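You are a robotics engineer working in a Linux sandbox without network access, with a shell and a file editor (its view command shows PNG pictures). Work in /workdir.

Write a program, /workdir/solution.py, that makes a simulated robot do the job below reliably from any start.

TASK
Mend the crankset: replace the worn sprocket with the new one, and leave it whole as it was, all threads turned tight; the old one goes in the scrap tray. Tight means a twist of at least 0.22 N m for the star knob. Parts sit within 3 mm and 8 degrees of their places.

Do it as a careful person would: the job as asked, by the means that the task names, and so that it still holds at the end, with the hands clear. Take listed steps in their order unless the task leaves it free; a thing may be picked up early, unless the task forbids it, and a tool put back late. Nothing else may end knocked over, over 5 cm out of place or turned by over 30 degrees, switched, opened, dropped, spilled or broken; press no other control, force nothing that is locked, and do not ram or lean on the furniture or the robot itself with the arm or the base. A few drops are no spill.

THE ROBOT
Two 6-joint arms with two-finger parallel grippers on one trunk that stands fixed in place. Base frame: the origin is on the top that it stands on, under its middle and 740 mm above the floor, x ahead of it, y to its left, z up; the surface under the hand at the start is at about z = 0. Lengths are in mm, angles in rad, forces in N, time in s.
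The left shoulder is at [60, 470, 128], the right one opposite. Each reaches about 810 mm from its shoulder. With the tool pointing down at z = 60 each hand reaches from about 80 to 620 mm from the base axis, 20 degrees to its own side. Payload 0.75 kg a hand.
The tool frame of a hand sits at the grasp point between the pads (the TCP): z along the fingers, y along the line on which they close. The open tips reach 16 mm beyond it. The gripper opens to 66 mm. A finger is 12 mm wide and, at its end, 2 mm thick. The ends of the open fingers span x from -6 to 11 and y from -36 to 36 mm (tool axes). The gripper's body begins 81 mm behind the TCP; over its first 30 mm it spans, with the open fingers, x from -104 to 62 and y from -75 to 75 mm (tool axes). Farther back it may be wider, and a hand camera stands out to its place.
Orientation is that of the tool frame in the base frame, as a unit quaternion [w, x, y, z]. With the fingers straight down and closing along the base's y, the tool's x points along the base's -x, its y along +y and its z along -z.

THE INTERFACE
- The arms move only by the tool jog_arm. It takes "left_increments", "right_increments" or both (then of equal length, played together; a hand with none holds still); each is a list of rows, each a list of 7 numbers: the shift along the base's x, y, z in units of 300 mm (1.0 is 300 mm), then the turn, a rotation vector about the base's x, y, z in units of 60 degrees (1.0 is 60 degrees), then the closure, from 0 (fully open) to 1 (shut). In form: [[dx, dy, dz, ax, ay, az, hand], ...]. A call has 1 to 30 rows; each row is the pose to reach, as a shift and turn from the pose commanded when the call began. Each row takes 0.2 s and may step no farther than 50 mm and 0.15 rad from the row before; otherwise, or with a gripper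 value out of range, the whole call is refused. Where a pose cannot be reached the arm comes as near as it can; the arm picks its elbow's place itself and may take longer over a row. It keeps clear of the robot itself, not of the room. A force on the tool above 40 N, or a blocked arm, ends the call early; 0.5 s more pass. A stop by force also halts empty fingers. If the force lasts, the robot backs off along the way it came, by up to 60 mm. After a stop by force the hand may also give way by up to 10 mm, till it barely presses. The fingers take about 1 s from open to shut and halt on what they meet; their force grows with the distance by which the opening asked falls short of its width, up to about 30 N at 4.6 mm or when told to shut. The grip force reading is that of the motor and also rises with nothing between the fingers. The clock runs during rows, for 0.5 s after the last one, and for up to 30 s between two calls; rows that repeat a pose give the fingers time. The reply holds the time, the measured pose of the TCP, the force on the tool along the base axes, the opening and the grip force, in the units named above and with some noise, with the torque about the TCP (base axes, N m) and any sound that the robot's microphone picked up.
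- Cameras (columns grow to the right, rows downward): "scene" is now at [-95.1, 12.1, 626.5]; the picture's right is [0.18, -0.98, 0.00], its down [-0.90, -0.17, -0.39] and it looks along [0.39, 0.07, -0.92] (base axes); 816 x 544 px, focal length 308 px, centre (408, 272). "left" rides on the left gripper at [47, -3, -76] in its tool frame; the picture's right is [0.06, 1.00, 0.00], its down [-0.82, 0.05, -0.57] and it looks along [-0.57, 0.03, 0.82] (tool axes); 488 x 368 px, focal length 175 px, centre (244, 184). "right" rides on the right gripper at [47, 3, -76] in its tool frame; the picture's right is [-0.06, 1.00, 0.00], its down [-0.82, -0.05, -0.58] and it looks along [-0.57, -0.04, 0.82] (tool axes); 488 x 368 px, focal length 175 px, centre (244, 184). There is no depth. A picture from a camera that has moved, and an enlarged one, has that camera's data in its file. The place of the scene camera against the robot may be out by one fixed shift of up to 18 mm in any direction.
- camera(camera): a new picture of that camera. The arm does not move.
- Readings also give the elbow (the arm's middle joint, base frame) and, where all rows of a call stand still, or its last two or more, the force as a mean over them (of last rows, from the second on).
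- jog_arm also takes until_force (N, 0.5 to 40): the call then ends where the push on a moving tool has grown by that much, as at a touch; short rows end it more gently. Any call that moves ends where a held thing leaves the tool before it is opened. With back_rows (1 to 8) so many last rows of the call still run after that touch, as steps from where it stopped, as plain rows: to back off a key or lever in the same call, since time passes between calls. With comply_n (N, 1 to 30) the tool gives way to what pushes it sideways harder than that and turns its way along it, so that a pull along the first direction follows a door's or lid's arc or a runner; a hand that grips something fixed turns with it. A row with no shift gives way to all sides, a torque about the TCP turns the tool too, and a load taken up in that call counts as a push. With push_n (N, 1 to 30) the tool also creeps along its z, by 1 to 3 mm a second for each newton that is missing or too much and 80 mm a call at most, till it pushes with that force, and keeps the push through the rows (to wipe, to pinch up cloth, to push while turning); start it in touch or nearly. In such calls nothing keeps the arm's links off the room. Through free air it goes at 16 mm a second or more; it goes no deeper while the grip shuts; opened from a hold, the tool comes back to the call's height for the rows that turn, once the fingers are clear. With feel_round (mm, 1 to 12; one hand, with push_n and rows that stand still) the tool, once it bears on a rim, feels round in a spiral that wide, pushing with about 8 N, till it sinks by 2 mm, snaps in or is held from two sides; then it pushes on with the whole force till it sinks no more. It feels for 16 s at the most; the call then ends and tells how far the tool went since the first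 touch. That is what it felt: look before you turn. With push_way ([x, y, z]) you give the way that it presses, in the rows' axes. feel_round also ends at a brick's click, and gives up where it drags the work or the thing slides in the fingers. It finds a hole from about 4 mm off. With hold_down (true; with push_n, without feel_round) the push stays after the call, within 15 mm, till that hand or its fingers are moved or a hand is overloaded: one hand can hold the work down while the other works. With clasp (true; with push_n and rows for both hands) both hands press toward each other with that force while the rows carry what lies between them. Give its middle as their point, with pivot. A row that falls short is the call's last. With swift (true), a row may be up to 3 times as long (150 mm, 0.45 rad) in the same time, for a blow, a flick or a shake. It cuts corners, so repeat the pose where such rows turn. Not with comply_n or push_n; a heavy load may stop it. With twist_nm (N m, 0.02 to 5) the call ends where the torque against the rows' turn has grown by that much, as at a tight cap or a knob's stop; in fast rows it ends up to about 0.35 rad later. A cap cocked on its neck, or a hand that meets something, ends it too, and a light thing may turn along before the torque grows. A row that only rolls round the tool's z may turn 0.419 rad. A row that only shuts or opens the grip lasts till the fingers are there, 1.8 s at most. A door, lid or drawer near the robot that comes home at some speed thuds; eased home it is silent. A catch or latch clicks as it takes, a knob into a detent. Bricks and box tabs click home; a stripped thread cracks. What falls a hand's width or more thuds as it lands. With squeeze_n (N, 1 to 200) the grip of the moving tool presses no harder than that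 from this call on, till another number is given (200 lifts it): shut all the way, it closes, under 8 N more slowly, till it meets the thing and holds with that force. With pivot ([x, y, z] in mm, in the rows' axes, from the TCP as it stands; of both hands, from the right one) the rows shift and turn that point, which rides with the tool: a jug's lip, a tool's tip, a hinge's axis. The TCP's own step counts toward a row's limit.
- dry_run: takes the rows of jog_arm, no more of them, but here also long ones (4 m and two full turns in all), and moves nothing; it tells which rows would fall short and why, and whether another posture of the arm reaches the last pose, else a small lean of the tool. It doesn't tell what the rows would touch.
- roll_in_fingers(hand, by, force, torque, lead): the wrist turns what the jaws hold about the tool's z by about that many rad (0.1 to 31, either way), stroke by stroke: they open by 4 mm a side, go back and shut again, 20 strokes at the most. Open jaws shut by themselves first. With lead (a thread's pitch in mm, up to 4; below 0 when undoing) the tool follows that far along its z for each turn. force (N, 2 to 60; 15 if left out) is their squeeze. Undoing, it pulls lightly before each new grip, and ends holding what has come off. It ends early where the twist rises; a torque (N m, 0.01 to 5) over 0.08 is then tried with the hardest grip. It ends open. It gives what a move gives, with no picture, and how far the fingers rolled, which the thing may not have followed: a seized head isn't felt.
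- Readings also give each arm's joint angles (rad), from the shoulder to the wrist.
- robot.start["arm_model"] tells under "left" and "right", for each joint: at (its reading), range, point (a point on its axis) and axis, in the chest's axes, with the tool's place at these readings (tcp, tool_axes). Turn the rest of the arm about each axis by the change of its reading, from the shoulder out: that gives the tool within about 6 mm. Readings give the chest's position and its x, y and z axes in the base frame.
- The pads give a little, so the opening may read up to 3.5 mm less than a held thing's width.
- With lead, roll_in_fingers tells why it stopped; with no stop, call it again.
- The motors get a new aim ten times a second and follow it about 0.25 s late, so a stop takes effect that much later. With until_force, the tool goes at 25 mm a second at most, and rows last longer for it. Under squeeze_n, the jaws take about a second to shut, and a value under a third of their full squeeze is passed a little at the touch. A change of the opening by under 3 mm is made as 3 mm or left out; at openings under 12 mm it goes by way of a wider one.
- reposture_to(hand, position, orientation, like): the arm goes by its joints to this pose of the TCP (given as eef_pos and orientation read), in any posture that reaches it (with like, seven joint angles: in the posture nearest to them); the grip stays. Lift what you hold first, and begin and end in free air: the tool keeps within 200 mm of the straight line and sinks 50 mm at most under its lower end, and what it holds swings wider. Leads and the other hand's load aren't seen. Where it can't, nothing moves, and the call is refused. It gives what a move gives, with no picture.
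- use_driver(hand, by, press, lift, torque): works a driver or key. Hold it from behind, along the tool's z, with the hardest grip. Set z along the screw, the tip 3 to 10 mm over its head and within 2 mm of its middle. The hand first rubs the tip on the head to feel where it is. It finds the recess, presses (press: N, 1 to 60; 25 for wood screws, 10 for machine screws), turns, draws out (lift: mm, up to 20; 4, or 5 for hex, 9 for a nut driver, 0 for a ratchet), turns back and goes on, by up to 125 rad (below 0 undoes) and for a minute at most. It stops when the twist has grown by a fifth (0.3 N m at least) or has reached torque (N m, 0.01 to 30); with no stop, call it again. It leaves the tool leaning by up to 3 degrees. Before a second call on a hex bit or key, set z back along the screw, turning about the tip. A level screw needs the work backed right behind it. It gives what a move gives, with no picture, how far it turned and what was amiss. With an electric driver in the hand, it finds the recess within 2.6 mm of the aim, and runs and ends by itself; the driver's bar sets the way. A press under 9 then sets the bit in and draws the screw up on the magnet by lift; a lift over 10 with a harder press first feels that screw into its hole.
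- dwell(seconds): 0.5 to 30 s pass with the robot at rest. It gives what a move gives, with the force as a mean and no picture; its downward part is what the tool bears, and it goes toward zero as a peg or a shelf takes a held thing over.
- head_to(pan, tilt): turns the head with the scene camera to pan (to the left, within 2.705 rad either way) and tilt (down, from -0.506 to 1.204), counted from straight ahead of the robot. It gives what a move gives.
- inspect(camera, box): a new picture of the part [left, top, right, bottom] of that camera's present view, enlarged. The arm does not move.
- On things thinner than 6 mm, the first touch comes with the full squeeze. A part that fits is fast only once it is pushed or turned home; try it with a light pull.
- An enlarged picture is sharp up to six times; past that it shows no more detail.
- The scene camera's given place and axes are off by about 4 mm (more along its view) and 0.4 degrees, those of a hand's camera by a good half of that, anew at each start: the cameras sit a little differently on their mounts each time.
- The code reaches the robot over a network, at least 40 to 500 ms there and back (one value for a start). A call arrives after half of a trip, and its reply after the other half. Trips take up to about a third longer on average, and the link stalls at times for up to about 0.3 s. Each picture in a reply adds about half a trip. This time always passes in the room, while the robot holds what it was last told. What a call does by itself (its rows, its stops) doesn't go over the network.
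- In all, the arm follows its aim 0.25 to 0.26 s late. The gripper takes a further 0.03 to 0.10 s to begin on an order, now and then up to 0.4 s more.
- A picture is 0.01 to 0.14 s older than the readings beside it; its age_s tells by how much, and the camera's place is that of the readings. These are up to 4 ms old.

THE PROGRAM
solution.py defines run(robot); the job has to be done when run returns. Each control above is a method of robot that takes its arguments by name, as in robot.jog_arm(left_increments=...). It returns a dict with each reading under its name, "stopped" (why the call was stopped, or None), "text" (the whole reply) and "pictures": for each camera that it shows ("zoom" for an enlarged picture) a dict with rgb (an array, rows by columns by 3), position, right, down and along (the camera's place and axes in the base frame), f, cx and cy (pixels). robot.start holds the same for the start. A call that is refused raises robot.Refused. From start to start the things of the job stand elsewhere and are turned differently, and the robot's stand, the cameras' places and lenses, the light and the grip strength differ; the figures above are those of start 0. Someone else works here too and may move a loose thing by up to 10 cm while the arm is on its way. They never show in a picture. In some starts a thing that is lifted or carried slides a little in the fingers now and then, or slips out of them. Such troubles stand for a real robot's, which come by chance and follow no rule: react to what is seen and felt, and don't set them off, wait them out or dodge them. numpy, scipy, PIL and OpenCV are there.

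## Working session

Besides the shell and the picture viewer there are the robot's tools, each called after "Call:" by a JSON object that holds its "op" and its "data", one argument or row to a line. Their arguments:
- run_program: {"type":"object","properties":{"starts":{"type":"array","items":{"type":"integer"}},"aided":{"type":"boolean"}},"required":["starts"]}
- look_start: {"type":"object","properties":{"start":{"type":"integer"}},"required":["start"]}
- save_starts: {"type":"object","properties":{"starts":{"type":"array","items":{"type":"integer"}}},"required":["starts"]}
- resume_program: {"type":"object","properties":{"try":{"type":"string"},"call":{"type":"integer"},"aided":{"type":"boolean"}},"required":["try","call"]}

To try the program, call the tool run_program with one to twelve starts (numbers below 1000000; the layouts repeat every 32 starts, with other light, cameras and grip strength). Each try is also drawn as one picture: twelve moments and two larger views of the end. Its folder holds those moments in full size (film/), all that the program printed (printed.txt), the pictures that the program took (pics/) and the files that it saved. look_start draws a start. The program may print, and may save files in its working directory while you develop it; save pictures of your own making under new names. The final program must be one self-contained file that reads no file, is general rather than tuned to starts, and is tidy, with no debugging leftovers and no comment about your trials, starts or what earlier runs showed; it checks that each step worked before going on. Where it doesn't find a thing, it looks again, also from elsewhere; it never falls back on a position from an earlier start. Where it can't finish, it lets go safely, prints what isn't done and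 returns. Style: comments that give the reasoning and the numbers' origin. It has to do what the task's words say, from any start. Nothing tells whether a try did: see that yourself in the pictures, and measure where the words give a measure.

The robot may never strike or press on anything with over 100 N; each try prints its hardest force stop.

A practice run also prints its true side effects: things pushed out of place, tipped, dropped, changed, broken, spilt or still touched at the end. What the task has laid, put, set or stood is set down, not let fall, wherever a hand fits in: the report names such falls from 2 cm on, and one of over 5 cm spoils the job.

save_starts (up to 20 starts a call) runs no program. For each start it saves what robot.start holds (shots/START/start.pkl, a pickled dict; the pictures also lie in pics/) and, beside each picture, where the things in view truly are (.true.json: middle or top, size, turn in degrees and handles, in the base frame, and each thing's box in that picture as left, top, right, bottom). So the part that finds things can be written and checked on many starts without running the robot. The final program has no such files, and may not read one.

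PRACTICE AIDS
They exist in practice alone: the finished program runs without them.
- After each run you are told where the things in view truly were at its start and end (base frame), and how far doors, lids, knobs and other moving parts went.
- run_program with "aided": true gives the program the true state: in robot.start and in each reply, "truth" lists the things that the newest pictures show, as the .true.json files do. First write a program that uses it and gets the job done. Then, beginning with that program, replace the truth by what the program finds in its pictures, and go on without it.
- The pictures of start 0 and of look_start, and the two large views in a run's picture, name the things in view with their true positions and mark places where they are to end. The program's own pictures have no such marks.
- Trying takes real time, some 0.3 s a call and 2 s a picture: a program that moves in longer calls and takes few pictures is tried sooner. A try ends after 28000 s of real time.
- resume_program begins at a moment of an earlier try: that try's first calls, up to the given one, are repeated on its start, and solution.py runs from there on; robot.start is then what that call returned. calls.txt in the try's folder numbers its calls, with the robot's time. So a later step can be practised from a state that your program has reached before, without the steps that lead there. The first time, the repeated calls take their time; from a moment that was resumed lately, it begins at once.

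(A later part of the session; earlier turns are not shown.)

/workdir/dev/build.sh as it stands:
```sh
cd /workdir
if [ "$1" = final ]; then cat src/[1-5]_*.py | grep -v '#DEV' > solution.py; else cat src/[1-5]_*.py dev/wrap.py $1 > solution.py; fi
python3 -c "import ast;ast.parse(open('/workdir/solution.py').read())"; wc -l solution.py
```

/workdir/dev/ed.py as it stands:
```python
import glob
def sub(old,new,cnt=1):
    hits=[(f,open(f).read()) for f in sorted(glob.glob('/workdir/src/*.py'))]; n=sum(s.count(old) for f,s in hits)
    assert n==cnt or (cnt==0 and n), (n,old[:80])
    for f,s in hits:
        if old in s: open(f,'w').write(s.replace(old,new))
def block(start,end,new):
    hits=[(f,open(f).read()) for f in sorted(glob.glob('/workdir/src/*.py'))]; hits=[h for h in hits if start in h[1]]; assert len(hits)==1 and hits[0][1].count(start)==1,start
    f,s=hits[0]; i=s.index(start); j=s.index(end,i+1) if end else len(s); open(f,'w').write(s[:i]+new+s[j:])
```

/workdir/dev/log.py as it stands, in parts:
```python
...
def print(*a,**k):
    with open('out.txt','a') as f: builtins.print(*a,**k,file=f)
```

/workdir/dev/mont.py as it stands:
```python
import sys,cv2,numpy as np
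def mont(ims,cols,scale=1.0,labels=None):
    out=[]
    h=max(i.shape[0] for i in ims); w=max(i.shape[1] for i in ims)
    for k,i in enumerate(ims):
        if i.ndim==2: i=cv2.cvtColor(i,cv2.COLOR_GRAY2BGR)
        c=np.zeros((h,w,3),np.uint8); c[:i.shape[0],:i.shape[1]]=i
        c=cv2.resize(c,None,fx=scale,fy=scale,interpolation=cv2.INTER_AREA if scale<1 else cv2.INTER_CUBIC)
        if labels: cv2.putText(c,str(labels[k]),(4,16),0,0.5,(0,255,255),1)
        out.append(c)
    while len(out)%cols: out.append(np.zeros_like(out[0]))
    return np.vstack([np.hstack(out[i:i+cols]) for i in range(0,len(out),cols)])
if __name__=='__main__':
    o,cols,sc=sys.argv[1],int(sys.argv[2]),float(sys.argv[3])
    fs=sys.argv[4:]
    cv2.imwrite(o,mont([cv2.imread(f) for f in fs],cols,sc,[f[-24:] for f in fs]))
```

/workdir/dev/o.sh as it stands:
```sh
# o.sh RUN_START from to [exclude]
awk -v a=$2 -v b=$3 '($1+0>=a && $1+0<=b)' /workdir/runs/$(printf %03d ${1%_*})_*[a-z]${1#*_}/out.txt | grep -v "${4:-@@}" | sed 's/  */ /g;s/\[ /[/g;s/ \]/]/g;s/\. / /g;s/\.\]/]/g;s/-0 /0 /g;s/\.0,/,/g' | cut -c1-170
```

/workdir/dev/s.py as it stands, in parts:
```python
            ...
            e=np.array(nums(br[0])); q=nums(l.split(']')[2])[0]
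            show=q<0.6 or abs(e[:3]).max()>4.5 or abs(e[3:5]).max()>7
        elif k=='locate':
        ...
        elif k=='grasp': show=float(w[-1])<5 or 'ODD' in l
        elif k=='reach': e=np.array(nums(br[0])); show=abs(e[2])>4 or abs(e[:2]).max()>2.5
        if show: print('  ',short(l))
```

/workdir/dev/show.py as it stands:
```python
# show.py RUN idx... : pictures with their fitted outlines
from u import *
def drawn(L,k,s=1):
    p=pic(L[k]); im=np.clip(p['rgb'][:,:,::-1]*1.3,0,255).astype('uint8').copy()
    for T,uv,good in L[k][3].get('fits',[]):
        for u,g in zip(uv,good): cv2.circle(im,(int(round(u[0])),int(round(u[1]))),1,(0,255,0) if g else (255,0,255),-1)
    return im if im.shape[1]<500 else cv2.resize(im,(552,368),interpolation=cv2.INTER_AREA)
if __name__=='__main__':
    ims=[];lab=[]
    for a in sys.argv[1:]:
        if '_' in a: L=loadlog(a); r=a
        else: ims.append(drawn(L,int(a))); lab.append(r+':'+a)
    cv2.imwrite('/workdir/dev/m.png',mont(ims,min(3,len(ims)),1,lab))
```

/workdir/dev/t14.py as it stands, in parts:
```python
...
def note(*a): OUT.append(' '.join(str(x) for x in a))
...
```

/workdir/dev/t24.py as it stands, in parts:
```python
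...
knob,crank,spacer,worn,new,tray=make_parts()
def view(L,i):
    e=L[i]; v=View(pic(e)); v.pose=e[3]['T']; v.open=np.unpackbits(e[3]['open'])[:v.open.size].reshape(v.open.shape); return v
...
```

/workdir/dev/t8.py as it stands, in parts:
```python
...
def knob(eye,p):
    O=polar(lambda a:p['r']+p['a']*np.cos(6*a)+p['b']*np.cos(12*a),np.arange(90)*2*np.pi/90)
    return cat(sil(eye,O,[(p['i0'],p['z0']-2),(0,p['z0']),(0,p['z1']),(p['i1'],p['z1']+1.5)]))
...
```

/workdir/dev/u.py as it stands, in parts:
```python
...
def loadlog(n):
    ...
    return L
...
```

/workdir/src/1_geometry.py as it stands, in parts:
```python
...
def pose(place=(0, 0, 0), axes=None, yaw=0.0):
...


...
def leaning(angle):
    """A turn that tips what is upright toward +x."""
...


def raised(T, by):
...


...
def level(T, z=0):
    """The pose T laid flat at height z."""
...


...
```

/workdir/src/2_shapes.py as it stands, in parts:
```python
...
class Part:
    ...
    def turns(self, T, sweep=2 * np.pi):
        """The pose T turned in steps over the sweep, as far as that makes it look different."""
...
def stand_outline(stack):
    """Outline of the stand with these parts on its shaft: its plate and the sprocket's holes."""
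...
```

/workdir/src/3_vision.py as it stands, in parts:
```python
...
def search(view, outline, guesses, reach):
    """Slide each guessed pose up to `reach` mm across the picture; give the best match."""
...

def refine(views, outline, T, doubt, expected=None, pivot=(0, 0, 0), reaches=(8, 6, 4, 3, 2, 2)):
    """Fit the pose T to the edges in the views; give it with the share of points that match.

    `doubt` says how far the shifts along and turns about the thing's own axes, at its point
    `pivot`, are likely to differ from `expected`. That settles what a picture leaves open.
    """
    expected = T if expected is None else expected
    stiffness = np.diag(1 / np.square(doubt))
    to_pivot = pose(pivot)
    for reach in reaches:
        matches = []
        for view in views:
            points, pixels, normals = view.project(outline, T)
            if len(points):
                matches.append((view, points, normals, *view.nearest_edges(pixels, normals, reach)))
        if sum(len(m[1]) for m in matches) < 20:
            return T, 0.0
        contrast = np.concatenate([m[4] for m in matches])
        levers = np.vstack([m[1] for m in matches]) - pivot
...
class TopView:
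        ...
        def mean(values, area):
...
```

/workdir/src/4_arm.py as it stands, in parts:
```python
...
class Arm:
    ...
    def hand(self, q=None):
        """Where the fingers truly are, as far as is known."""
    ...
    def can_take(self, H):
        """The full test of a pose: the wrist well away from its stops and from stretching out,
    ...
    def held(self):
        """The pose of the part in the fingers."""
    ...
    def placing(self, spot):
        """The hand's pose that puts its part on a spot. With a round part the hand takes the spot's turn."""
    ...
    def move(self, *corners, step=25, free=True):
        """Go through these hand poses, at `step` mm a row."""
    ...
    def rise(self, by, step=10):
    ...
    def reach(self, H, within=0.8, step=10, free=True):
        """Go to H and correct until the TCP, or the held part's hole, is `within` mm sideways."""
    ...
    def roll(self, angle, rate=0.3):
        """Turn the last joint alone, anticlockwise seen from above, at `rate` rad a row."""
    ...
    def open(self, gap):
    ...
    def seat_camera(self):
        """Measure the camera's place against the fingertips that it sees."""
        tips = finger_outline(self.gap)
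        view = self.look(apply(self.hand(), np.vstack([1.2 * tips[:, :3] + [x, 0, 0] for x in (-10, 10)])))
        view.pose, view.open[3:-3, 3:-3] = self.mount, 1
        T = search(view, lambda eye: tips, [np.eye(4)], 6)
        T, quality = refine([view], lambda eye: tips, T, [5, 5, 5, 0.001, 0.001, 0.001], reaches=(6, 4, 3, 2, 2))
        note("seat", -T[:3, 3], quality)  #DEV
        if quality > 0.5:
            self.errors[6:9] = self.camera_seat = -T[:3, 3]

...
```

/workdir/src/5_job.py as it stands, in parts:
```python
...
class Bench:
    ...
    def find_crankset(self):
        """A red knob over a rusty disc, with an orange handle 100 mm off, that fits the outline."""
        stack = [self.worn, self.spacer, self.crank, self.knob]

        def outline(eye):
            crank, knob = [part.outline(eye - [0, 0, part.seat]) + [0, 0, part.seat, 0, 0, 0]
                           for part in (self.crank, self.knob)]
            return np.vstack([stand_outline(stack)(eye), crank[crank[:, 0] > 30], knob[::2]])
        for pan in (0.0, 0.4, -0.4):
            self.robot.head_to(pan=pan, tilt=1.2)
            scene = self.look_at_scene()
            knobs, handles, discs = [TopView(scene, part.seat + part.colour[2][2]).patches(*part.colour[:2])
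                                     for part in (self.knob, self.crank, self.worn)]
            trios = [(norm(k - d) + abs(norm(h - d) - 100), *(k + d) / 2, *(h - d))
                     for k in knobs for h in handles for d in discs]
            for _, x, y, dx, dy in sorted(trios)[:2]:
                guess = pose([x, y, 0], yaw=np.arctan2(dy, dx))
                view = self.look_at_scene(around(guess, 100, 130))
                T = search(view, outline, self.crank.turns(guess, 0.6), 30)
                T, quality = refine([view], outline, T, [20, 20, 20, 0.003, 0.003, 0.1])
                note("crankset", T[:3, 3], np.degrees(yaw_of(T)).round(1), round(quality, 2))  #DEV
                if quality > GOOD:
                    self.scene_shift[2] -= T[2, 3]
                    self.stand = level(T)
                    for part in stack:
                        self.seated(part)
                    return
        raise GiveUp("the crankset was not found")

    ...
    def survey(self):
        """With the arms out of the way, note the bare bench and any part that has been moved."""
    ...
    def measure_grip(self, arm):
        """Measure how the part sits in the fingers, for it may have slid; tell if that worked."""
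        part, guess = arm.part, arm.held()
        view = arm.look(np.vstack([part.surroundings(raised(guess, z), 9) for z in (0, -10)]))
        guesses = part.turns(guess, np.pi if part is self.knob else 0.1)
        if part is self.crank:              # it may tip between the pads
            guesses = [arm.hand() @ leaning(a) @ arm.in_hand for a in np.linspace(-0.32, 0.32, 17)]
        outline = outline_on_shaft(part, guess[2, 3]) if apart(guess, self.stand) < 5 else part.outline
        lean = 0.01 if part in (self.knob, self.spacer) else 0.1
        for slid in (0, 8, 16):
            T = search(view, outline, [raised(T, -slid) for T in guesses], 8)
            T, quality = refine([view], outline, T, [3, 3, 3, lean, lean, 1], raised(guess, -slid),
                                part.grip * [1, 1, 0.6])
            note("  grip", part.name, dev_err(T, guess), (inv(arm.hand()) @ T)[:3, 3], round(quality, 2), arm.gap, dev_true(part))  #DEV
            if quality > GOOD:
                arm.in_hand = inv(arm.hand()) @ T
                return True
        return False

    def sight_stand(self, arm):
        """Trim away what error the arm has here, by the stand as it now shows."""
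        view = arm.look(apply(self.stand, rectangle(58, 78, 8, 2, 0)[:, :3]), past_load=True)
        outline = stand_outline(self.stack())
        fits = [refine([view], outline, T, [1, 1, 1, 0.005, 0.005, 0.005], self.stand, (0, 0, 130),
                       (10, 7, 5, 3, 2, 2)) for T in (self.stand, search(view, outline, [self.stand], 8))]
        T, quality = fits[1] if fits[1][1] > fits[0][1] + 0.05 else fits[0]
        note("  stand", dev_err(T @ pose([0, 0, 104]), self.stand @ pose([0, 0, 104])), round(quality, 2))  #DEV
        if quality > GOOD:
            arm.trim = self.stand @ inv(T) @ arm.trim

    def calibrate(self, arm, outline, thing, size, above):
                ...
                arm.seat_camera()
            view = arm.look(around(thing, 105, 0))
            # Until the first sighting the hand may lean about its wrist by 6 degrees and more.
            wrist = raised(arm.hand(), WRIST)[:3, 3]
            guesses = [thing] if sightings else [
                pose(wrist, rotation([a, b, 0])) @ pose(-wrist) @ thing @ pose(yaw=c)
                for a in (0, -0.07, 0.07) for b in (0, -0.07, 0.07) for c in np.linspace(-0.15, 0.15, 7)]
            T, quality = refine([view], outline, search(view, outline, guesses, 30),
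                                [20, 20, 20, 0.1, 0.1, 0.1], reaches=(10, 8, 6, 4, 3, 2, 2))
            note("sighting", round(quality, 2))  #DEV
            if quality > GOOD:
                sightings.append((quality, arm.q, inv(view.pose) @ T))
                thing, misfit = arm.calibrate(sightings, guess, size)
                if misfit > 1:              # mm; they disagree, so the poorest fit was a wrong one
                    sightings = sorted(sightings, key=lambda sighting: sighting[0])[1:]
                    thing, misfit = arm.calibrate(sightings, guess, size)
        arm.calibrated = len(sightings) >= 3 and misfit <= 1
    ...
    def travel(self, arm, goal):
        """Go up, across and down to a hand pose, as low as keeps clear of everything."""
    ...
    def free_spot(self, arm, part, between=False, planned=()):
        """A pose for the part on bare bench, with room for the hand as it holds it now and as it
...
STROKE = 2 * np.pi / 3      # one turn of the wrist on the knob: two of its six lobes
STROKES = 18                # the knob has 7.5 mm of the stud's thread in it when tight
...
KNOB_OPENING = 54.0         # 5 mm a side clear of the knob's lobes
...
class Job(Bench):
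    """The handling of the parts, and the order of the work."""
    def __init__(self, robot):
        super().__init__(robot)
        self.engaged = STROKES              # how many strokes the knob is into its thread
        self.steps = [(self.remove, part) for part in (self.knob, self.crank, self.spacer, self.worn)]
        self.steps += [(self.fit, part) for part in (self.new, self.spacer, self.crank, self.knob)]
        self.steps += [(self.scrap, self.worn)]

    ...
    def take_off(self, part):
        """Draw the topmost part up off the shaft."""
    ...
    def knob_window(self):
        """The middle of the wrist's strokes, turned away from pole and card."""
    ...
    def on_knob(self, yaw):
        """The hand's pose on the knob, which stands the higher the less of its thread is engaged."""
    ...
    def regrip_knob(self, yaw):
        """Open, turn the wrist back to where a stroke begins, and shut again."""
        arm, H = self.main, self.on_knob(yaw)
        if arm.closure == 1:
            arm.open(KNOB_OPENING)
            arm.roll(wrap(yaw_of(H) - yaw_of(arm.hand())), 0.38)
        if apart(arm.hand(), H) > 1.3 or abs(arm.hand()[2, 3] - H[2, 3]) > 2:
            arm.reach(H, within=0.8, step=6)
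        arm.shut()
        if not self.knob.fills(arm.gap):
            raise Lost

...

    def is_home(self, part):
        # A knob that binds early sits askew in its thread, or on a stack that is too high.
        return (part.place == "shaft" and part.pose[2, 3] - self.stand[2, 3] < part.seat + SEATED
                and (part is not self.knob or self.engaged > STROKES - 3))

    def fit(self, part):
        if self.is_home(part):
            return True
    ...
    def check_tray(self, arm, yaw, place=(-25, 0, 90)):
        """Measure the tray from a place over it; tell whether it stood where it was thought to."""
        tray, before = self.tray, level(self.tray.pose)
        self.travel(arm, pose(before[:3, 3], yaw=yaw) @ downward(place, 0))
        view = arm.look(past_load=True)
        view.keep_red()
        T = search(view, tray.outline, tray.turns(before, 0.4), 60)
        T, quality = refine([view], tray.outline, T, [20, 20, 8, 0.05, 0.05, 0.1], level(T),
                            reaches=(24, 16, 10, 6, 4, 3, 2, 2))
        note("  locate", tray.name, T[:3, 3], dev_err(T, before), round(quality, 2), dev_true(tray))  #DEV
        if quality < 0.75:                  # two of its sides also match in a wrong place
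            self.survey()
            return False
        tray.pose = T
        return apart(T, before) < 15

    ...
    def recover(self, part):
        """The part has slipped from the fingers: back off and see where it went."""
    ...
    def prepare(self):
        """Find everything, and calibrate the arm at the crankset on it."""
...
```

```bash
cd /workdir/dev && sed -i "s/show=abs(e\[2\])>4 or/show=not -8<e[2]<4 or/; s/show=q<0.6 or abs(e\[:3\]).max()>4.5/show=q<0.6 or abs(e[:3]).max()>5.5/" s.py && python3 s.py 24 | grep -v "== \|SOUND\|LOST" | cut -c1-125; bash o.sh 24_79 570 600 "reach" | cut -c1-130 | tail -14
```

```text
## 024_start68
   243 INJECT worn [93.8 186.5 118.7]
   302 INJECT new [103.6 162.5 136.2]
   314 shaft new [1.2 -0.3 34.3 -2.1 2.9 -1.1] 0.25 T[266, 242, 11.0],-114,0
   317 spot knob 0 [215 303.6 -0.7] 23.0 0.94
   394 spot spacer 0 [-41 146.6 -1.9] -30.0 0.77
   435 wiggles 5 fit spacer
   706 INJECT worn [93.7 -215.6 70.9]
   717 spot worn 0 [98.9 -219.2 0.7] 0.0 0.88
   719 spot worn 0 [99.2 -219.5 -0.2] 0.0 0.91
   732 ASIDE [18 0] -12.0
## 024_start74
   3 crankset [36.4 243.6 29.5] 0.4 0.5
   4 crankset [36.4 243.7 29.4] 0.4 0.51
   169 stand [-0.8 1.7 -1.1 0.3 -0 -0.2] 0.98
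   225 INJECT worn [219.6 -37.7 113.5]
   237 spot worn 0 [194 -27.8 -3.6] -0.0 0.91
   254 INJECT new [106.8 137.8 133.6]
   265 spot new 5 [107.3 135.4 2.1] -63.0 0.94
## 024_start75
   210 INJECT worn [100.5 189.7 125.6]
   265 INJECT new [153.3 150.9 136.6]
   276 spot new 0 [228.6 103.5 -4.2] 4.0 0.77
   581 INJECT worn [119.9 -115.9 68.7]
   593 spot worn 21 [111.3 -95.4 13.5] 90.0 0.84
   608 ASIDE [0 30] -24.0
## 024_start76
   237 INJECT worn [103.3 -75.8 113.8]
   249 spot worn 0 [105 -74.7 -1.1] -1.0 0.94
   253 locate new [221.7 -24.9 0.3] [11.9 2 0.6 0.1 -0.1 -28.9] 0.14 T[269, 2, 11.0],-37,0
   257 spot new 0 [268.7 5.9 -3.9] -37.0 0.74
   272 INJECT new [146.5 -236.9 139.4]
   305 spot spacer 0 [-35.2 -218.4 1] 29.0 0.9
   582 INJECT worn [114.9 190.2 70.9]
   593 spot worn 0 [113.6 190.2 2] 8.0 0.89
   599 locate worn [116.7 184 6.4] [3.1 -6.2 6.4 -0.5 0.4 -0.5] 0.84 T[115, 184, 15.0],-82,0
   611 ASIDE [6 -6] -1.0
## 024_start77
   228 INJECT worn [104.9 184 108.3]
   283 INJECT new [109.2 181.3 141]
   562 INJECT worn [115.8 -213.1 43.6]
   573 spot worn 0 [118.7 -219.4 1.5] -1.0 0.91
   582 ASIDE [12 0] -3.0
## 024_start79
   183 spot crank 0 [368 -292.1 0.8] -180.0 0.78
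   215 spot crank 0 [367.9 -292 0.9] -180.0 0.78
   232 INJECT worn [157.3 -69.3 41.8]
   248 spot worn 0 [159.2 -70.1 -3.5] 0.0 0.91
   276 INJECT new [152.7 -239.7 113.2]
   593 locate scrap tray [129.3 138.5 1.7] [2.9 -20.5 1.7 -0.4 0.9 1.4] 0.96 T[134, 139, 16.0],-88,0
575 travel [110 164 90] -0.0 z 90.0 2 12 12
577 locate scrap tray [125.4 158.9 1.8] [-9.6 -4.6 1.8 0 0.9 1.2] 0.96 T[130, 160, 16.0],-90,0
577 travel [117 159 66] -0.0 z 95.0 2 12 12
579 locate scrap tray [126.4 159 0.8] [1 0.2 0.8 -0.4 1.1 0.1] 0.96 T[130, 160, 16.0],-90,0
579 travel [127 159 53] -0.0 z 68.0 2 12 12
581 grip worn sprocket [1.5 0.5 -0.6 0.1 1.9 0.3] [-0.9 0.6 23.5] 0.81 31.3 T[130, 161, 40.0],-91,0
584 lower 5 [0.1 0.3 7.3 -0.2 0.1 -0] [2 -1 2]
585 lower 5 [0.4 -0.4 5 -0.3 0 -0.2] [1 0 9]
586 lower 5 [0.6 -0.3 3 -0.3 0 -0.2] [1 0 10]
587 lower 3.5 [0.6 -0.4 2.9 -0.3 0 -0.2] [1 -2 17]
591 locate worn sprocket [125 164.4 3.3] [-2 5.9 -1.5 -0.6 1.3 -3.3] 0.86 T[128, 165, 15.0],-94,0
591 travel [101 159 90] -0.0 z 90.0 2 12 12
593 locate scrap tray [129.3 138.5 1.7] [2.9 -20.5 1.7 -0.4 0.9 1.4] 0.96 T[134, 139, 16.0],-88,0
593 travel [295 470 315] 82.0 z 315.0 2 12 12
```

```bash
cd /workdir/dev && bash o.sh 24_74 0 30 | grep -v "aim\|travel" | cut -c1-130 | head -14; grep -h "crankset" ../runs/02[1-4]_*/out.txt | awk '{printf "%s/%s ", $(NF-2), $NF}' ; python3 show.py 24_74 3 7
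```

```text
3 crankset [36.4 243.6 29.5] 0.4 0.5
4 crankset [36.4 243.7 29.4] 0.4 0.51
7 crankset [37.4 248.4 14.6] 0.5 0.93
9 spot new sprocket 0 [149.5 81.2 -3.8] 17.0 0.89
 [2.8 13.9 9.1 4 6.8 2.3]]
17 seat [-1.7 1.4 -1.5] 0.9888888888888889
18 sighting 0.97
18 calib [0.2 0.2 0.2 -2.5 0.5 0.2] [-1.7 1.4 -1.5] [56.6 244.5 0.1] 0.5 rms 0.05
20 sighting 0.98
20 calib [0 0.2 0.2 -2.6 0.9 -0] [-1.5 1.3 -1.5] [57.1 245.3 0.1] 0.3 rms 0.54
22 sighting 0.86
22 calib [0.3 0.8 -0.1 -2.7 0.5 0.6] [-0.8 1.3 -1.6] [55.8 241.4 -0.4] 0.6 rms 0.71
24 sighting 0.98
24 calib [0 1 -0.2 -2.7 0.3 0.2] [-0.8 1.3 -1.8] [56.1 240.4 -0.7] 0.3 rms 0.78
2.2]/0.95 3.8]/0.9 3.3]/0.98 12.9]/0.85 7.9]/0.71 1.7]/0.66 8.3]/0.96 6.3]/0.91 10.1]/0.92 13.1]/0.9 6.7]/0.91 7.9]/0.88 ]/0.9 3.5]/0.95 1.7]/0.69 6.3]/0.9 3.6]/0.79 6.9]/0.93 3.7]/0.85 6.8]/0.94 6.4]/0.9 5.4]/0.89 1.8]/0.8 7.1]/0.76 11.1]/0.95 2.8]/0.93 ]/0.91 11.6]/0.96 10.6]/0.86 17.2]/0.9 11.1]/0.9 29.5]/0.5 29.4]/0.51 14.6]/0.93 10.2]/0.93 5.4]/0.69 7.4]/0.97 10.2]/0.84 
```

View /workdir/dev/m.png

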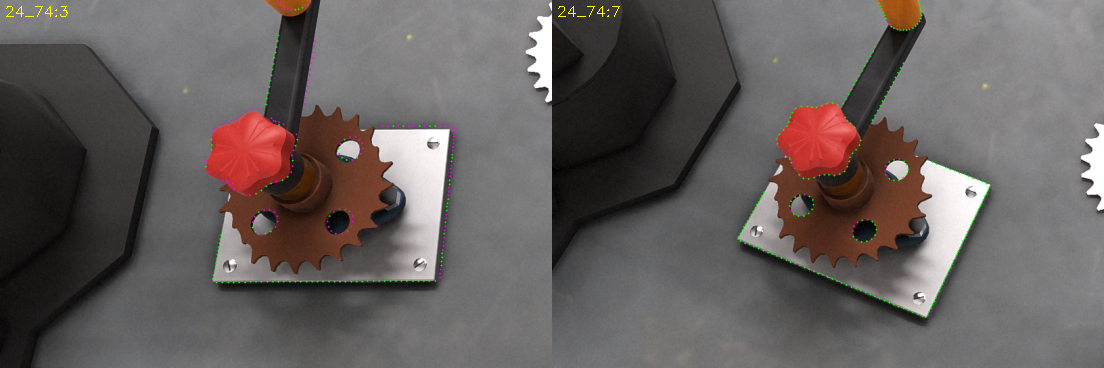

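```bash
cd /workdir/dev && cat > t35.py <<'E'
from t24 import *
stack=[worn,spacer,crank,knob]
def outline(eye):
    c,k=[p.outline(eye-[0,0,p.seat])+[0,0,p.seat,0,0,0] for p in (crank,knob)]
    return np.vstack([stand_outline(stack)(eye),c[c[:,0]>30],k[::2]])
R=[]
for d in sorted(glob.glob('/workdir/runs/02[1-4]_*')):
    L=pickle.load(open(d+'/log.pkl','rb')); v=view(L,3); G=level(L[3][3]['fits'][0][0])@pose([3,-4,0],yaw=.013)
    S=search(v,outline,crank.turns(G,.6),30); D=[20,20,20,.003,.003,.1]
    a=refine([v],outline,S,D); b=refine([v],outline,S,D,level(S),reaches=(16,12,10,8,6,4,3,2,2))
    R.append((a[1],b[1],a[0][2,3],b[0][2,3]))
    if min(R[-1][:2])<.75: print(d[-9:],np.array(R[-1]))
print(np.mean(R,0),np.min(R,0))
E
python3 t35.py
```

```text
1_start50 [0.71 0.71 7.87 7.86]
1_start51 [0.66 0.66 1.75 1.76]
2_start51 [0.68 0.69 1.68 1.73]
4_start76 [0.69 0.69 5.54 5.45]
[0.88 0.88 7.38 7.37] [0.66 0.66 1.68 1.73]
```

```bash
cd /workdir/dev && cat >> t35.py <<'E'
L=loadlog('24_74'); v=view(L,3); S=L[3][3]['fits'][0][0]
for r in ((8,6,4,3,2,2),(16,12,10,8,6,4,3,2,2)): T,q=refine([v],outline,S,D,level(S),reaches=r); print(T[:3,3],q)
E
python3 t35.py | tail -2; python3 show.py 21_51 3 24_76 3
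```

```text
[ 38.46 251.14  15.49] 0.9191489361702128
[ 38.46 251.13  15.49] 0.9191489361702128
```

View /workdir/dev/m.png

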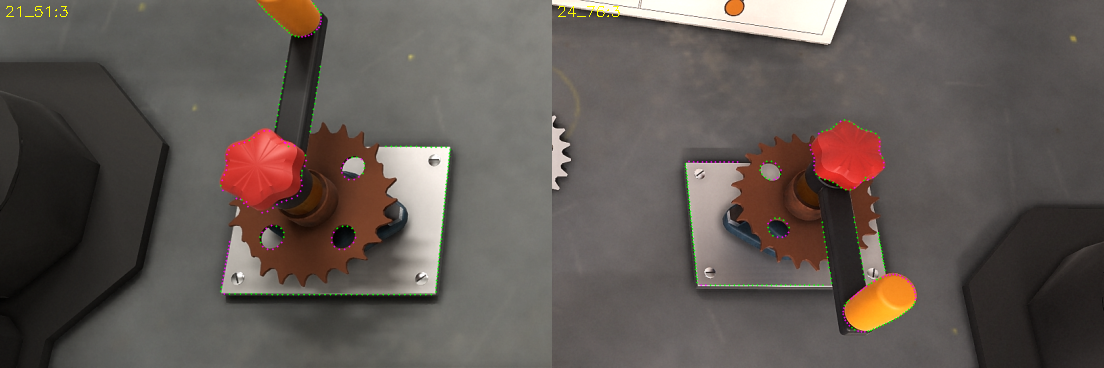

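```bash
cd /workdir/dev && cat > e47.py <<'E'
from ed import *
sub("pivot=(0, 0, 0), reaches=(8, 6, 4, 3, 2, 2)):","pivot=(0, 0, 0), widest=8):")
sub('''    `pivot`, are likely to differ from `expected`. That settles what a picture leaves open.
''','''    `pivot`, are likely to differ from `expected`. That settles what a picture leaves open.
    Edges are first sought `widest` pixels off, then ever nearer.
''')
sub("    for reach in reaches:\n","    for reach in [r for r in (24, 16, 12, 10, 8, 6, 4, 3, 2, 2) if r <= widest]:\n")
sub("reaches=(6, 4, 3, 2, 2))","widest=6)")
sub("reaches=(10, 8, 6, 4, 3, 2, 2))","widest=10)")
sub('''level(T),
                            reaches=(24, 16, 10, 6, 4, 3, 2, 2))''',"level(T), widest=24)")
sub('''(0, 0, 130),
                       (10, 7, 5, 3, 2, 2)) for T in''','''(0, 0, 130), 10)
                for T in''')
sub("[20, 20, 20, 0.003, 0.003, 0.1])","[20, 20, 20, 0.005, 0.005, 0.1], level(T), widest=16)")
E
python3 e47.py && bash build.sh && python3 - <<'E'
from u import *
for d in sorted(glob.glob('/workdir/runs/02[134]_*')):
    L=pickle.load(open(d+'/log.pkl','rb')); o=[]
    idx=[int(l.split()[0]) for l in open(d+'/out.txt') if 'shaft crank' in l or 'shaft star' in l]
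    g=[int(l.split()[0]) for l in open(d+'/out.txt') if 'grip crank' in l][-1]
    for i in [g]+idx[-2:]:
        o+=[(int((t['yaw']+90)%180-90)) for t in L[i][2].get('truth',[]) if 'crank' in t['name']]
    print(*o,end=' | ')
print([t for t in L[idx[-1]][2]['truth'] if 'crank' in t['name']])
E
```

```text
1885 solution.py
0 0 -1 | 0 0 -2 | 0 0 0 | 0 0 -2 | 0 0 -2 | 0 0 -2 | 0 0 -1 | -1 0 -2 | 0 0 -2 | 0 0 -2 | 0 0 -2 | 0 0 -3 | 0 0 -2 | 0 0 -2 | 0 0 -3 | -1 0 -2 | 0 0 -1 | 0 0 -2 | 0 0 -2 | 0 0 -2 | 0 0 0 | 0 0 -2 | -1 0 -3 | -1 0 -2 | 0 0 -2 | 0 0 -2 | 0 0 -2 | -1 0 -2 | 0 0 -3 | 0 0 -1 | [{'name': 'crank arm', 'centre': [102.0, -239.0, 122.0], 'size': [124.0, 28.0, 66.0], 'yaw': 179.0, 'tilt': 0, 'foot_top_z': [89.0, 155.0]}]
```

```bash
cd /workdir/dev && cat > e48.py <<'E'
from ed import *
sub('''                if part is self.crank:
                    self.measure_grip(arm)
                note("  seated"''','''                if part is self.crank:      # the knob will drag it 2 degrees clockwise in its play
                    arm.move(self.stand @ pose(yaw=0.025) @ inv(self.stand) @ arm.hand(), free=False)
                    self.measure_grip(arm)
                note("  seated"''')
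E
python3 e48.py && bash build.sh
```

```text
1886 solution.py
```

Call:
{"op": "run_program", "data": {
  "starts": [78,80,81,82,83,84,85,86,87,88,89,96],
  "aided": true
}}

```text
start 78: the program ran to its end; ended at 870 s after 591 calls; force stops 0; side effects: none; picture: runs/025_start78/film.png
truly, at the start (base frame, mm): new sprocket middle [133.0, 122.0, 11.0], turned -93.0 degrees; shaft spacer middle [0.0, 240.0, 80.0], turned 90.0 degrees; crank arm middle [48.0, 240.0, 122.0], turned 0.0 degrees; star knob middle [0.0, 240.0, 119.0], turned 90.0 degrees; worn sprocket middle [0.0, 240.0, 61.0], turned 90.0 degrees; scrap tray top [20.0, -160.0, 4.0], turned 90.0 degrees
truly, at the end (base frame, mm): new sprocket middle [0.0, 240.0, 61.0], turned -90.0 degrees; shaft spacer middle [0.0, 240.0, 80.0], turned 90.0 degrees; crank arm middle [48.0, 240.0, 122.0], turned -1.0 degrees; star knob middle [0.0, 240.0, 119.0], turned -149.0 degrees; worn sprocket middle [19.0, -160.0, 15.0], turned 90.0 degrees; scrap tray top [20.0, -160.0, 4.0], turned 90.0 degrees
The new sprocket is on, the star knob is tight and the worn one is in the tray.
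calls 592 time 869.7 cpu 28

start 80: the program ran to its end; ended at 992 s after 585 calls; force stops 0; side effects: none; picture: runs/025_start80/film.png
truly, at the start (base frame, mm): new sprocket middle [207.0, 100.0, 11.0], turned -23.0 degrees; shaft spacer middle [100.0, 190.0, 80.0], turned 90.0 degrees; crank arm middle [148.0, 190.0, 122.0], turned 0.0 degrees; star knob middle [100.0, 190.0, 119.0], turned 90.0 degrees; worn sprocket middle [100.0, 190.0, 61.0], turned 90.0 degrees; scrap tray top [120.0, -210.0, 4.0], turned 90.0 degrees; scrap tray middle [120.0, -210.0, 16.0], turned 90.0 degrees
truly, at the end (base frame, mm): new sprocket middle [100.0, 190.0, 61.0], turned 0.0 degrees; shaft spacer middle [100.0, 190.0, 80.0], turned 90.0 degrees; crank arm middle [148.0, 190.0, 122.0], turned -1.0 degrees; star knob middle [100.0, 190.0, 119.0], turned 151.0 degrees; worn sprocket middle [119.0, -210.0, 15.0], turned 89.0 degrees; scrap tray top [120.0, -209.0, 4.0], turned 90.0 degrees; scrap tray middle [120.0, -209.0, 16.0], turned 90.0 degrees
The new sprocket is on, the star knob is tight and the worn one is in the tray.
calls 586 time 991.7 cpu 29

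start 81: the program ran to its end; ended at 1117 s after 648 calls; force stops 0; side effects: none; picture: runs/025_start81/film.png
truly, at the start (base frame, mm): new sprocket middle [139.0, -41.0, 11.0], turned -119.0 degrees; shaft spacer middle [150.0, -240.0, 80.0], turned -90.0 degrees; crank arm middle [102.0, -240.0, 122.0], turned -180.0 degrees; star knob middle [150.0, -240.0, 119.0], turned -90.0 degrees; worn sprocket middle [150.0, -240.0, 61.0], turned -90.0 degrees; scrap tray top [130.0, 160.0, 4.0], turned -90.0 degrees; sealed grease tub middle [520.0, -520.0, 30.0], turned -103.0 degrees; leaflet middle [428.0, -170.0, 133.0], turned -91.0 degrees
truly, at the end (base frame, mm): new sprocket middle [150.0, -240.0, 61.0], turned -90.0 degrees; shaft spacer middle [150.0, -240.0, 80.0], turned -91.0 degrees; crank arm middle [102.0, -239.0, 122.0], turned 178.0 degrees; star knob middle [150.0, -240.0, 119.0], turned 16.0 degrees; worn sprocket middle [131.0, 157.0, 15.0], turned -74.0 degrees; scrap tray top [130.0, 160.0, 4.0], turned -90.0 degrees; sealed grease tub middle [520.0, -520.0, 30.0], turned -103.0 degrees; leaflet middle [428.0, -170.0, 133.0], turned -91.0 degrees
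The new sprocket is on, the star knob is tight and the worn one is in the tray.
calls 649 time 1116.5 cpu 31

start 82: the program ran to its end; ended at 1083 s after 606 calls; force stops 0; side effects: none; picture: runs/025_start82/film.png
truly, at the start (base frame, mm): new sprocket middle [162.0, 35.0, 11.0], turned 159.0 degrees; shaft spacer middle [50.0, 240.0, 80.0], turned 90.0 degrees; crank arm middle [98.0, 240.0, 122.0], turned 0.0 degrees; star knob middle [50.0, 240.0, 119.0], turned 90.0 degrees; worn sprocket middle [50.0, 240.0, 61.0], turned 90.0 degrees; scrap tray top [70.0, -160.0, 4.0], turned 90.0 degrees
truly, at the end (base frame, mm): new sprocket middle [50.0, 240.0, 61.0], turned 180.0 degrees; shaft spacer middle [50.0, 240.0, 80.0], turned 90.0 degrees; crank arm middle [98.0, 239.0, 122.0], turned -2.0 degrees; star knob middle [50.0, 240.0, 119.0], turned -163.0 degrees; worn sprocket middle [68.0, -160.0, 15.0], turned 0.0 degrees; scrap tray top [70.0, -160.0, 4.0], turned 90.0 degrees
The new sprocket is on, the star knob is tight and the worn one is in the tray.
calls 607 time 1083.0 cpu 32

start 83: the program ran to its end; ended at 902 s after 603 calls; force stops 0; side effects: none; picture: runs/025_start83/film.png
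truly, at the start (base frame, mm): new sprocket middle [189.0, 8.0, 11.0], turned -146.0 degrees; shaft spacer middle [50.0, 240.0, 80.0], turned 90.0 degrees; crank arm middle [98.0, 240.0, 122.0], turned 0.0 degrees; star knob middle [50.0, 240.0, 119.0], turned 90.0 degrees; worn sprocket middle [50.0, 240.0, 61.0], turned 90.0 degrees; scrap tray top [70.0, -160.0, 4.0], turned 90.0 degrees
truly, at the end (base frame, mm): new sprocket middle [50.0, 240.0, 61.0], turned -180.0 degrees; shaft spacer middle [50.0, 240.0, 80.0], turned 90.0 degrees; crank arm middle [98.0, 239.0, 122.0], turned -2.0 degrees; star knob middle [50.0, 240.0, 119.0], turned 76.0 degrees; worn sprocket middle [68.0, -167.0, 15.0], turned 89.0 degrees; scrap tray top [70.0, -160.0, 4.0], turned 90.0 degrees
The new sprocket is on, the star knob is tight and the worn one is in the tray.
calls 604 time 901.8 cpu 29

start 84: the program ran to its end; ended at 879 s after 582 calls; force stops 0; side effects: none; picture: runs/025_start84/film.png
truly, at the start (base frame, mm): new sprocket middle [270.0, 16.0, 11.0], turned -78.0 degrees; shaft spacer middle [150.0, 140.0, 80.0], turned 90.0 degrees; crank arm middle [198.0, 140.0, 122.0], turned 0.0 degrees; star knob middle [150.0, 140.0, 119.0], turned 90.0 degrees; worn sprocket middle [150.0, 140.0, 61.0], turned 90.0 degrees; scrap tray top [247.0, -156.0, 4.0], turned -178.0 degrees
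truly, at the end (base frame, mm): new sprocket middle [150.0, 140.0, 61.0], turned -180.0 degrees; shaft spacer middle [150.0, 140.0, 80.0], turned 90.0 degrees; crank arm middle [198.0, 140.0, 122.0], turned -1.0 degrees; star knob middle [150.0, 140.0, 119.0], turned -149.0 degrees; worn sprocket middle [245.0, -156.0, 15.0], turned 93.0 degrees; scrap tray top [247.0, -156.0, 4.0], turned -178.0 degrees; scrap tray middle [247.0, -156.0, 16.0], turned -178.0 degrees
The new sprocket is on, the star knob is tight and the worn one is in the tray.
calls 583 time 879.0 cpu 30

start 85: the program ran to its end; ended at 1014 s after 608 calls; force stops 0; side effects: none; picture: runs/025_start85/film.png
truly, at the start (base frame, mm): new sprocket middle [15.0, -177.0, 11.0], turned -138.0 degrees; shaft spacer middle [150.0, -140.0, 80.0], turned -90.0 degrees; crank arm middle [102.0, -140.0, 122.0], turned -180.0 degrees; star knob middle [150.0, -140.0, 119.0], turned -90.0 degrees; worn sprocket middle [150.0, -140.0, 61.0], turned -90.0 degrees; scrap tray top [130.0, 260.0, 4.0], turned -90.0 degrees; sealed grease tub middle [520.0, -420.0, 30.0], turned -103.0 degrees; scrap tray middle [130.0, 260.0, 16.0], turned -90.0 degrees
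truly, at the end (base frame, mm): new sprocket middle [150.0, -140.0, 61.0], turned -90.0 degrees; shaft spacer middle [150.0, -140.0, 80.0], turned 0.0 degrees; crank arm middle [102.0, -138.0, 122.0], turned 178.0 degrees; star knob middle [150.0, -140.0, 119.0], turned 18.0 degrees; worn sprocket middle [130.0, 260.0, 15.0], turned -121.0 degrees; scrap tray top [130.0, 260.0, 4.0], turned -90.0 degrees; sealed grease tub middle [520.0, -420.0, 30.0], turned -103.0 degrees; scrap tray middle [130.0, 260.0, 16.0], turned -90.0 degrees
The new sprocket is on, the star knob is tight and the worn one is in the tray.
calls 609 time 1014.3 cpu 31

start 86: the program ran to its end; ended at 1037 s after 580 calls; force stops 0; side effects: none; picture: runs/025_start86/film.png
truly, at the start (base frame, mm): new sprocket middle [175.0, 262.0, 11.0], turned 28.0 degrees; shaft spacer middle [50.0, 140.0, 80.0], turned 90.0 degrees; crank arm middle [98.0, 140.0, 122.0], turned 0.0 degrees; star knob middle [50.0, 140.0, 119.0], turned 90.0 degrees; worn sprocket middle [50.0, 140.0, 61.0], turned 90.0 degrees; scrap tray top [70.0, -260.0, 4.0], turned 90.0 degrees; scrap tray middle [70.0, -260.0, 16.0], turned 90.0 degrees
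truly, at the end (base frame, mm): new sprocket middle [50.0, 140.0, 61.0], turned 0.0 degrees; shaft spacer middle [50.0, 140.0, 80.0], turned 90.0 degrees; crank arm middle [98.0, 140.0, 122.0], turned 0.0 degrees; star knob middle [50.0, 140.0, 119.0], turned 91.0 degrees; worn sprocket middle [68.0, -260.0, 15.0], turned 90.0 degrees; scrap tray top [70.0, -259.0, 4.0], turned 90.0 degrees; scrap tray middle [70.0, -259.0, 16.0], turned 90.0 degrees
The new sprocket is on, the star knob is tight and the worn one is in the tray.
calls 581 time 1036.4 cpu 28

start 87: the program ran to its end; ended at 846 s after 557 calls; force stops 0; side effects: none; picture: runs/025_start87/film.png
truly, at the start (base frame, mm): new sprocket middle [199.0, 68.0, 11.0], turned 108.0 degrees; shaft spacer middle [50.0, 240.0, 80.0], turned 90.0 degrees; crank arm middle [98.0, 240.0, 122.0], turned 0.0 degrees; star knob middle [50.0, 240.0, 119.0], turned 90.0 degrees; worn sprocket middle [50.0, 240.0, 61.0], turned 90.0 degrees; scrap tray top [70.0, -160.0, 4.0], turned 90.0 degrees
truly, at the end (base frame, mm): new sprocket middle [50.0, 240.0, 61.0], turned 90.0 degrees; shaft spacer middle [50.0, 240.0, 80.0], turned 90.0 degrees; crank arm middle [98.0, 239.0, 122.0], turned -2.0 degrees; star knob middle [50.0, 240.0, 119.0], turned -150.0 degrees; worn sprocket middle [69.0, -160.0, 15.0], turned 76.0 degrees; scrap tray top [70.0, -160.0, 4.0], turned 90.0 degrees
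The new sprocket is on, the star knob is tight and the worn one is in the tray.
calls 558 time 846.2 cpu 29

start 88: the program ran to its end; ended at 862 s after 548 calls; force stops 0; side effects: none; picture: runs/025_start88/film.png
truly, at the start (base frame, mm): new sprocket middle [121.0, 117.0, 11.0], turned -93.0 degrees; shaft spacer middle [0.0, 240.0, 80.0], turned 90.0 degrees; crank arm middle [48.0, 240.0, 122.0], turned 0.0 degrees; star knob middle [0.0, 240.0, 119.0], turned 90.0 degrees; worn sprocket middle [0.0, 240.0, 61.0], turned 90.0 degrees; scrap tray top [20.0, -160.0, 4.0], turned 90.0 degrees
truly, at the end (base frame, mm): new sprocket middle [0.0, 240.0, 61.0], turned -90.0 degrees; shaft spacer middle [0.0, 240.0, 80.0], turned 90.0 degrees; crank arm middle [48.0, 239.0, 122.0], turned -2.0 degrees; star knob middle [0.0, 240.0, 119.0], turned -160.0 degrees; worn sprocket middle [18.0, -160.0, 15.0], turned 91.0 degrees; scrap tray top [20.0, -160.0, 4.0], turned 90.0 degrees
The new sprocket is on, the star knob is tight and the worn one is in the tray.
calls 549 time 861.5 cpu 28

start 89: the program ran to its end; ended at 1068 s after 645 calls; force stops 0; side effects: none; picture: runs/025_start89/film.png
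truly, at the start (base frame, mm): new sprocket middle [138.0, 18.0, 11.0], turned 79.0 degrees; shaft spacer middle [0.0, 190.0, 80.0], turned 90.0 degrees; crank arm middle [48.0, 190.0, 122.0], turned 0.0 degrees; star knob middle [0.0, 190.0, 119.0], turned 90.0 degrees; worn sprocket middle [0.0, 190.0, 61.0], turned 90.0 degrees; scrap tray top [20.0, -210.0, 4.0], turned 90.0 degrees
truly, at the end (base frame, mm): new sprocket middle [0.0, 190.0, 61.0], turned 0.0 degrees; shaft spacer middle [0.0, 190.0, 80.0], turned 90.0 degrees; crank arm middle [48.0, 189.0, 122.0], turned -1.0 degrees; star knob middle [0.0, 190.0, 119.0], turned 34.0 degrees; worn sprocket middle [18.0, -217.0, 15.0], turned -90.0 degrees; scrap tray top [20.0, -210.0, 4.0], turned 90.0 degrees
The new sprocket is on, the star knob is tight and the worn one is in the tray.
calls 646 time 1067.8 cpu 31

start 96: the program ran to its end; ended at 915 s after 601 calls; force stops 0; side effects: none; picture: runs/025_start96/film.png
truly, at the start (base frame, mm): new sprocket middle [19.0, -202.0, 11.0], turned -49.0 degrees; shaft spacer middle [150.0, -140.0, 80.0], turned -90.0 degrees; crank arm middle [102.0, -140.0, 122.0], turned -180.0 degrees; star knob middle [150.0, -140.0, 119.0], turned -90.0 degrees; worn sprocket middle [150.0, -140.0, 61.0], turned -90.0 degrees; scrap tray top [130.0, 260.0, 4.0], turned -90.0 degrees; sealed grease tub middle [520.0, -420.0, 30.0], turned -103.0 degrees; scrap tray middle [130.0, 260.0, 16.0], turned -90.0 degrees
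truly, at the end (base frame, mm): new sprocket middle [150.0, -140.0, 61.0], turned -90.0 degrees; shaft spacer middle [150.0, -140.0, 80.0], turned -90.0 degrees; crank arm middle [102.0, -138.0, 122.0], turned 177.0 degrees; star knob middle [150.0, -140.0, 119.0], turned 17.0 degrees; worn sprocket middle [130.0, 261.0, 15.0], turned -89.0 degrees; scrap tray top [130.0, 260.0, 4.0], turned -90.0 degrees; sealed grease tub middle [520.0, -420.0, 30.0], turned -103.0 degrees; scrap tray middle [130.0, 260.0, 16.0], turned -90.0 degrees
The new sprocket is on, the star knob is tight and the worn one is in the tray.
calls 602 time 914.9 cpu 30
```

```bash
cd /workdir/dev && python3 s.py 25 | grep -v "== \|SOUND" | cut -c1-125; grep -h TIGHT ../runs/02[1345]_*/out.txt | awk '{printf "%s/%s/%.2f ", $3,$4,$5}'; python3 - <<'E'
from u import *
L=loadlog('25_96')
for e in L[::-1]:
    if e[2].get('truth'): print([ (t['name'],{k:v for k,v in t.items() if k not in('name','size','box','centre')}) for t in e[2]['truth']][:8]); break
E
```

```text
## 025_start78
## 025_start80
   368 locate knob [234.4 307.4 0.5] [5.1 22.1 0.1 -0 -0 -20.4] 0.07 T[290, 324, 14.0],163,0
   371 spot knob 0 [299.1 327.3 -0.5] 12.0 0.96
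## 025_start81
   203 LOST spacer [142.5 -239.1 123.2]
## 025_start82
   143 grip knob [0.8 -0.3 -7.1 -0.3 0 -14.8] [-0.6 -0.1 28.3] 0.93 39.4 T[238, 241, 36.0],165,2
   182 reach 5 [0.2 3 -2.6 0.2 0.2 -0.1] [0 5 -0]
## 025_start83
   581 ASIDE [6 6] -2.0
## 025_start84
   237 locate new [276.3 34.9 -0.4] [0 22.3 -0.2 0.2 -0.1 -28.7] 0.12 T[280, 103, 11.0],-78,0
   241 spot new 0 [286.3 100.9 -2.3] 12.0 0.79
## 025_start85
   557 LOST worn [133.5 116.7 92.9]
   567 spot worn 0 [136.2 69.4 -3.2] -43.0 0.93
## 025_start86
## 025_start87
   538 locate scrap tray [70.7 -162 -1.5] [-16.3 1.5 -1.5 -0 -0.2 0.1] 0.91 T[70, -160, 16.0],90,0
## 025_start88
## 025_start89
   584 reach 5 [-0 3.8 -4.7 0.4 0.1 -0.1] [-1 8 -3]
## 025_start96
18.2/0.46/0.05 18.5/0.48/0.04 18.1/0.46/0.06 18.2/0.46/0.06 18.1/0.44/0.05 18.1/0.47/0.08 18.1/0.43/0.05 18.1/0.46/0.05 18.1/0.45/0.03 18.1/0.42/0.03 18.2/0.47/0.07 18.2/0.44/0.05 18.9/0.48/0.08 18.0/0.44/0.05 18.2/0.45/0.06 18.2/0.49/0.05 18.1/0.46/0.07 18.1/0.5/0.08 18.2/0.47/0.08 18.1/0.58/0.08 18.2/0.46/0.07 18.2/0.46/0.08 18.1/0.42/0.03 18.1/0.49/0.10 18.2/0.42/0.04 18.1/0.43/0.04 18.3/0.51/0.07 18.1/0.5/0.05 18.3/0.53/0.07 18.2/0.45/0.06 18.1/0.48/0.06 18.2/0.49/0.05 18.2/0.47/0.07 18.1/0.48/0.05 18.3/0.52/0.10 18.2/0.45/0.06 18.2/0.49/0.07 18.2/0.46/0.07 18.2/0.47/0.03 18.2/0.57/0.07 18.1/0.46/0.06 18.1/0.43/0.05 [('new sprocket', {'yaw': -90.0, 'tilt': 0, 'foot_top_z': [50.0, 71.0]}), ('shaft spacer', {'yaw': -90.0, 'tilt': 0, 'foot_top_z': [71.0, 89.0]}), ('crank arm', {'yaw': 177.0, 'tilt': 0, 'foot_top_z': [89.0, 155.0]}), ('star knob', {'yaw': 17.0, 'tilt': 0, 'foot_top_z': [105.0, 133.0]}), ('worn sprocket', {'yaw': -89.0, 'tilt': 0, 'foot_top_z': [4.0, 25.0]}), ('scrap tray', {'top': [130.0, 260.0, 4.0], 'yaw': -90.0}), ('sealed grease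 tub', {'yaw': -103.0, 'tilt': 0, 'foot_top_z': [0.0, 60.0]}), ('scrap tray', {'yaw': -90.0, 'tilt': 0, 'foot_top_z': [0.0, 32.0]})]
```

```bash
cd /workdir/dev && cat > e49.py <<'E'
from ed import *
sub('''                if part is self.crank:      # the knob will drag it 2 degrees clockwise in its play
                    arm.move(self.stand @ pose(yaw=0.025) @ inv(self.stand) @ arm.hand(), free=False)
''','''                if part is self.crank:
''')
sub('''        self.engaged = STROKES              # how many strokes the knob is into its thread
''','''        self.engaged = STROKES              # how many strokes the knob is into its thread
        self.tightened = False              # whether it has been turned tight on its seat again
''')
sub('''        arm.open(KNOB_OPENING)
        arm.rise(45)
        return True
''','''        # A knob that binds early sits askew in its thread, or on a stack that is too high.
        self.tightened = self.engaged > STROKES - 3
        arm.open(KNOB_OPENING)
        arm.rise(45)
        return True
''')
sub('''    def is_home(self, part):
        # A knob that binds early sits askew in its thread, or on a stack that is too high.
''','''    def is_home(self, part):
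''')
sub("(part is not self.knob or self.engaged > STROKES - 3))","(part is not self.knob or self.tightened))")
E
python3 e49.py && cat > x_knob.py <<'E'

def breakaway(self, tag):
    arm = self.main; yaw = self.knob_window() - STROKE / 2
    arm.closure = 1 - KNOB_OPENING / 66
    self.travel(arm, raised(self.on_knob(yaw), 45)); arm.reach(raised(self.on_knob(yaw), 28), within=1.5)
    self.regrip_knob(yaw); t = []
    for _ in range(22): arm.roll(0.025); t.append(arm.twist)
    note('BREAK', tag, min(t), np.median(t[-5:]))
    arm.open(KNOB_OPENING); arm.rise(45)
def work(self):
    self.prepare(); arm, knob = self.main, self.knob
    breakaway(self, 'before')
    self.survey(); knob.spot = self.free_spot(arm, knob); self.take_off(knob)
    rng = np.random.default_rng(int(abs(arm.q).sum() * 1e6))
    for a in rng.permutation([0.7, -0.8]):
        H = raised(arm.placing(knob.spot), rng.uniform(25, 60)) @ leaning(a)
        if arm.can_take(H): break
    self.travel(arm, H); note('INJECT', arm.held()[:3, 3]); self.recover(knob)
    for _ in range(4):
        try:
            if self.fit(knob): break
        except Lost: self.recover(knob)
    breakaway(self, 'after')
Job.work = work
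E
bash build.sh dev/x_knob.py
```

```text
1911 solution.py
```

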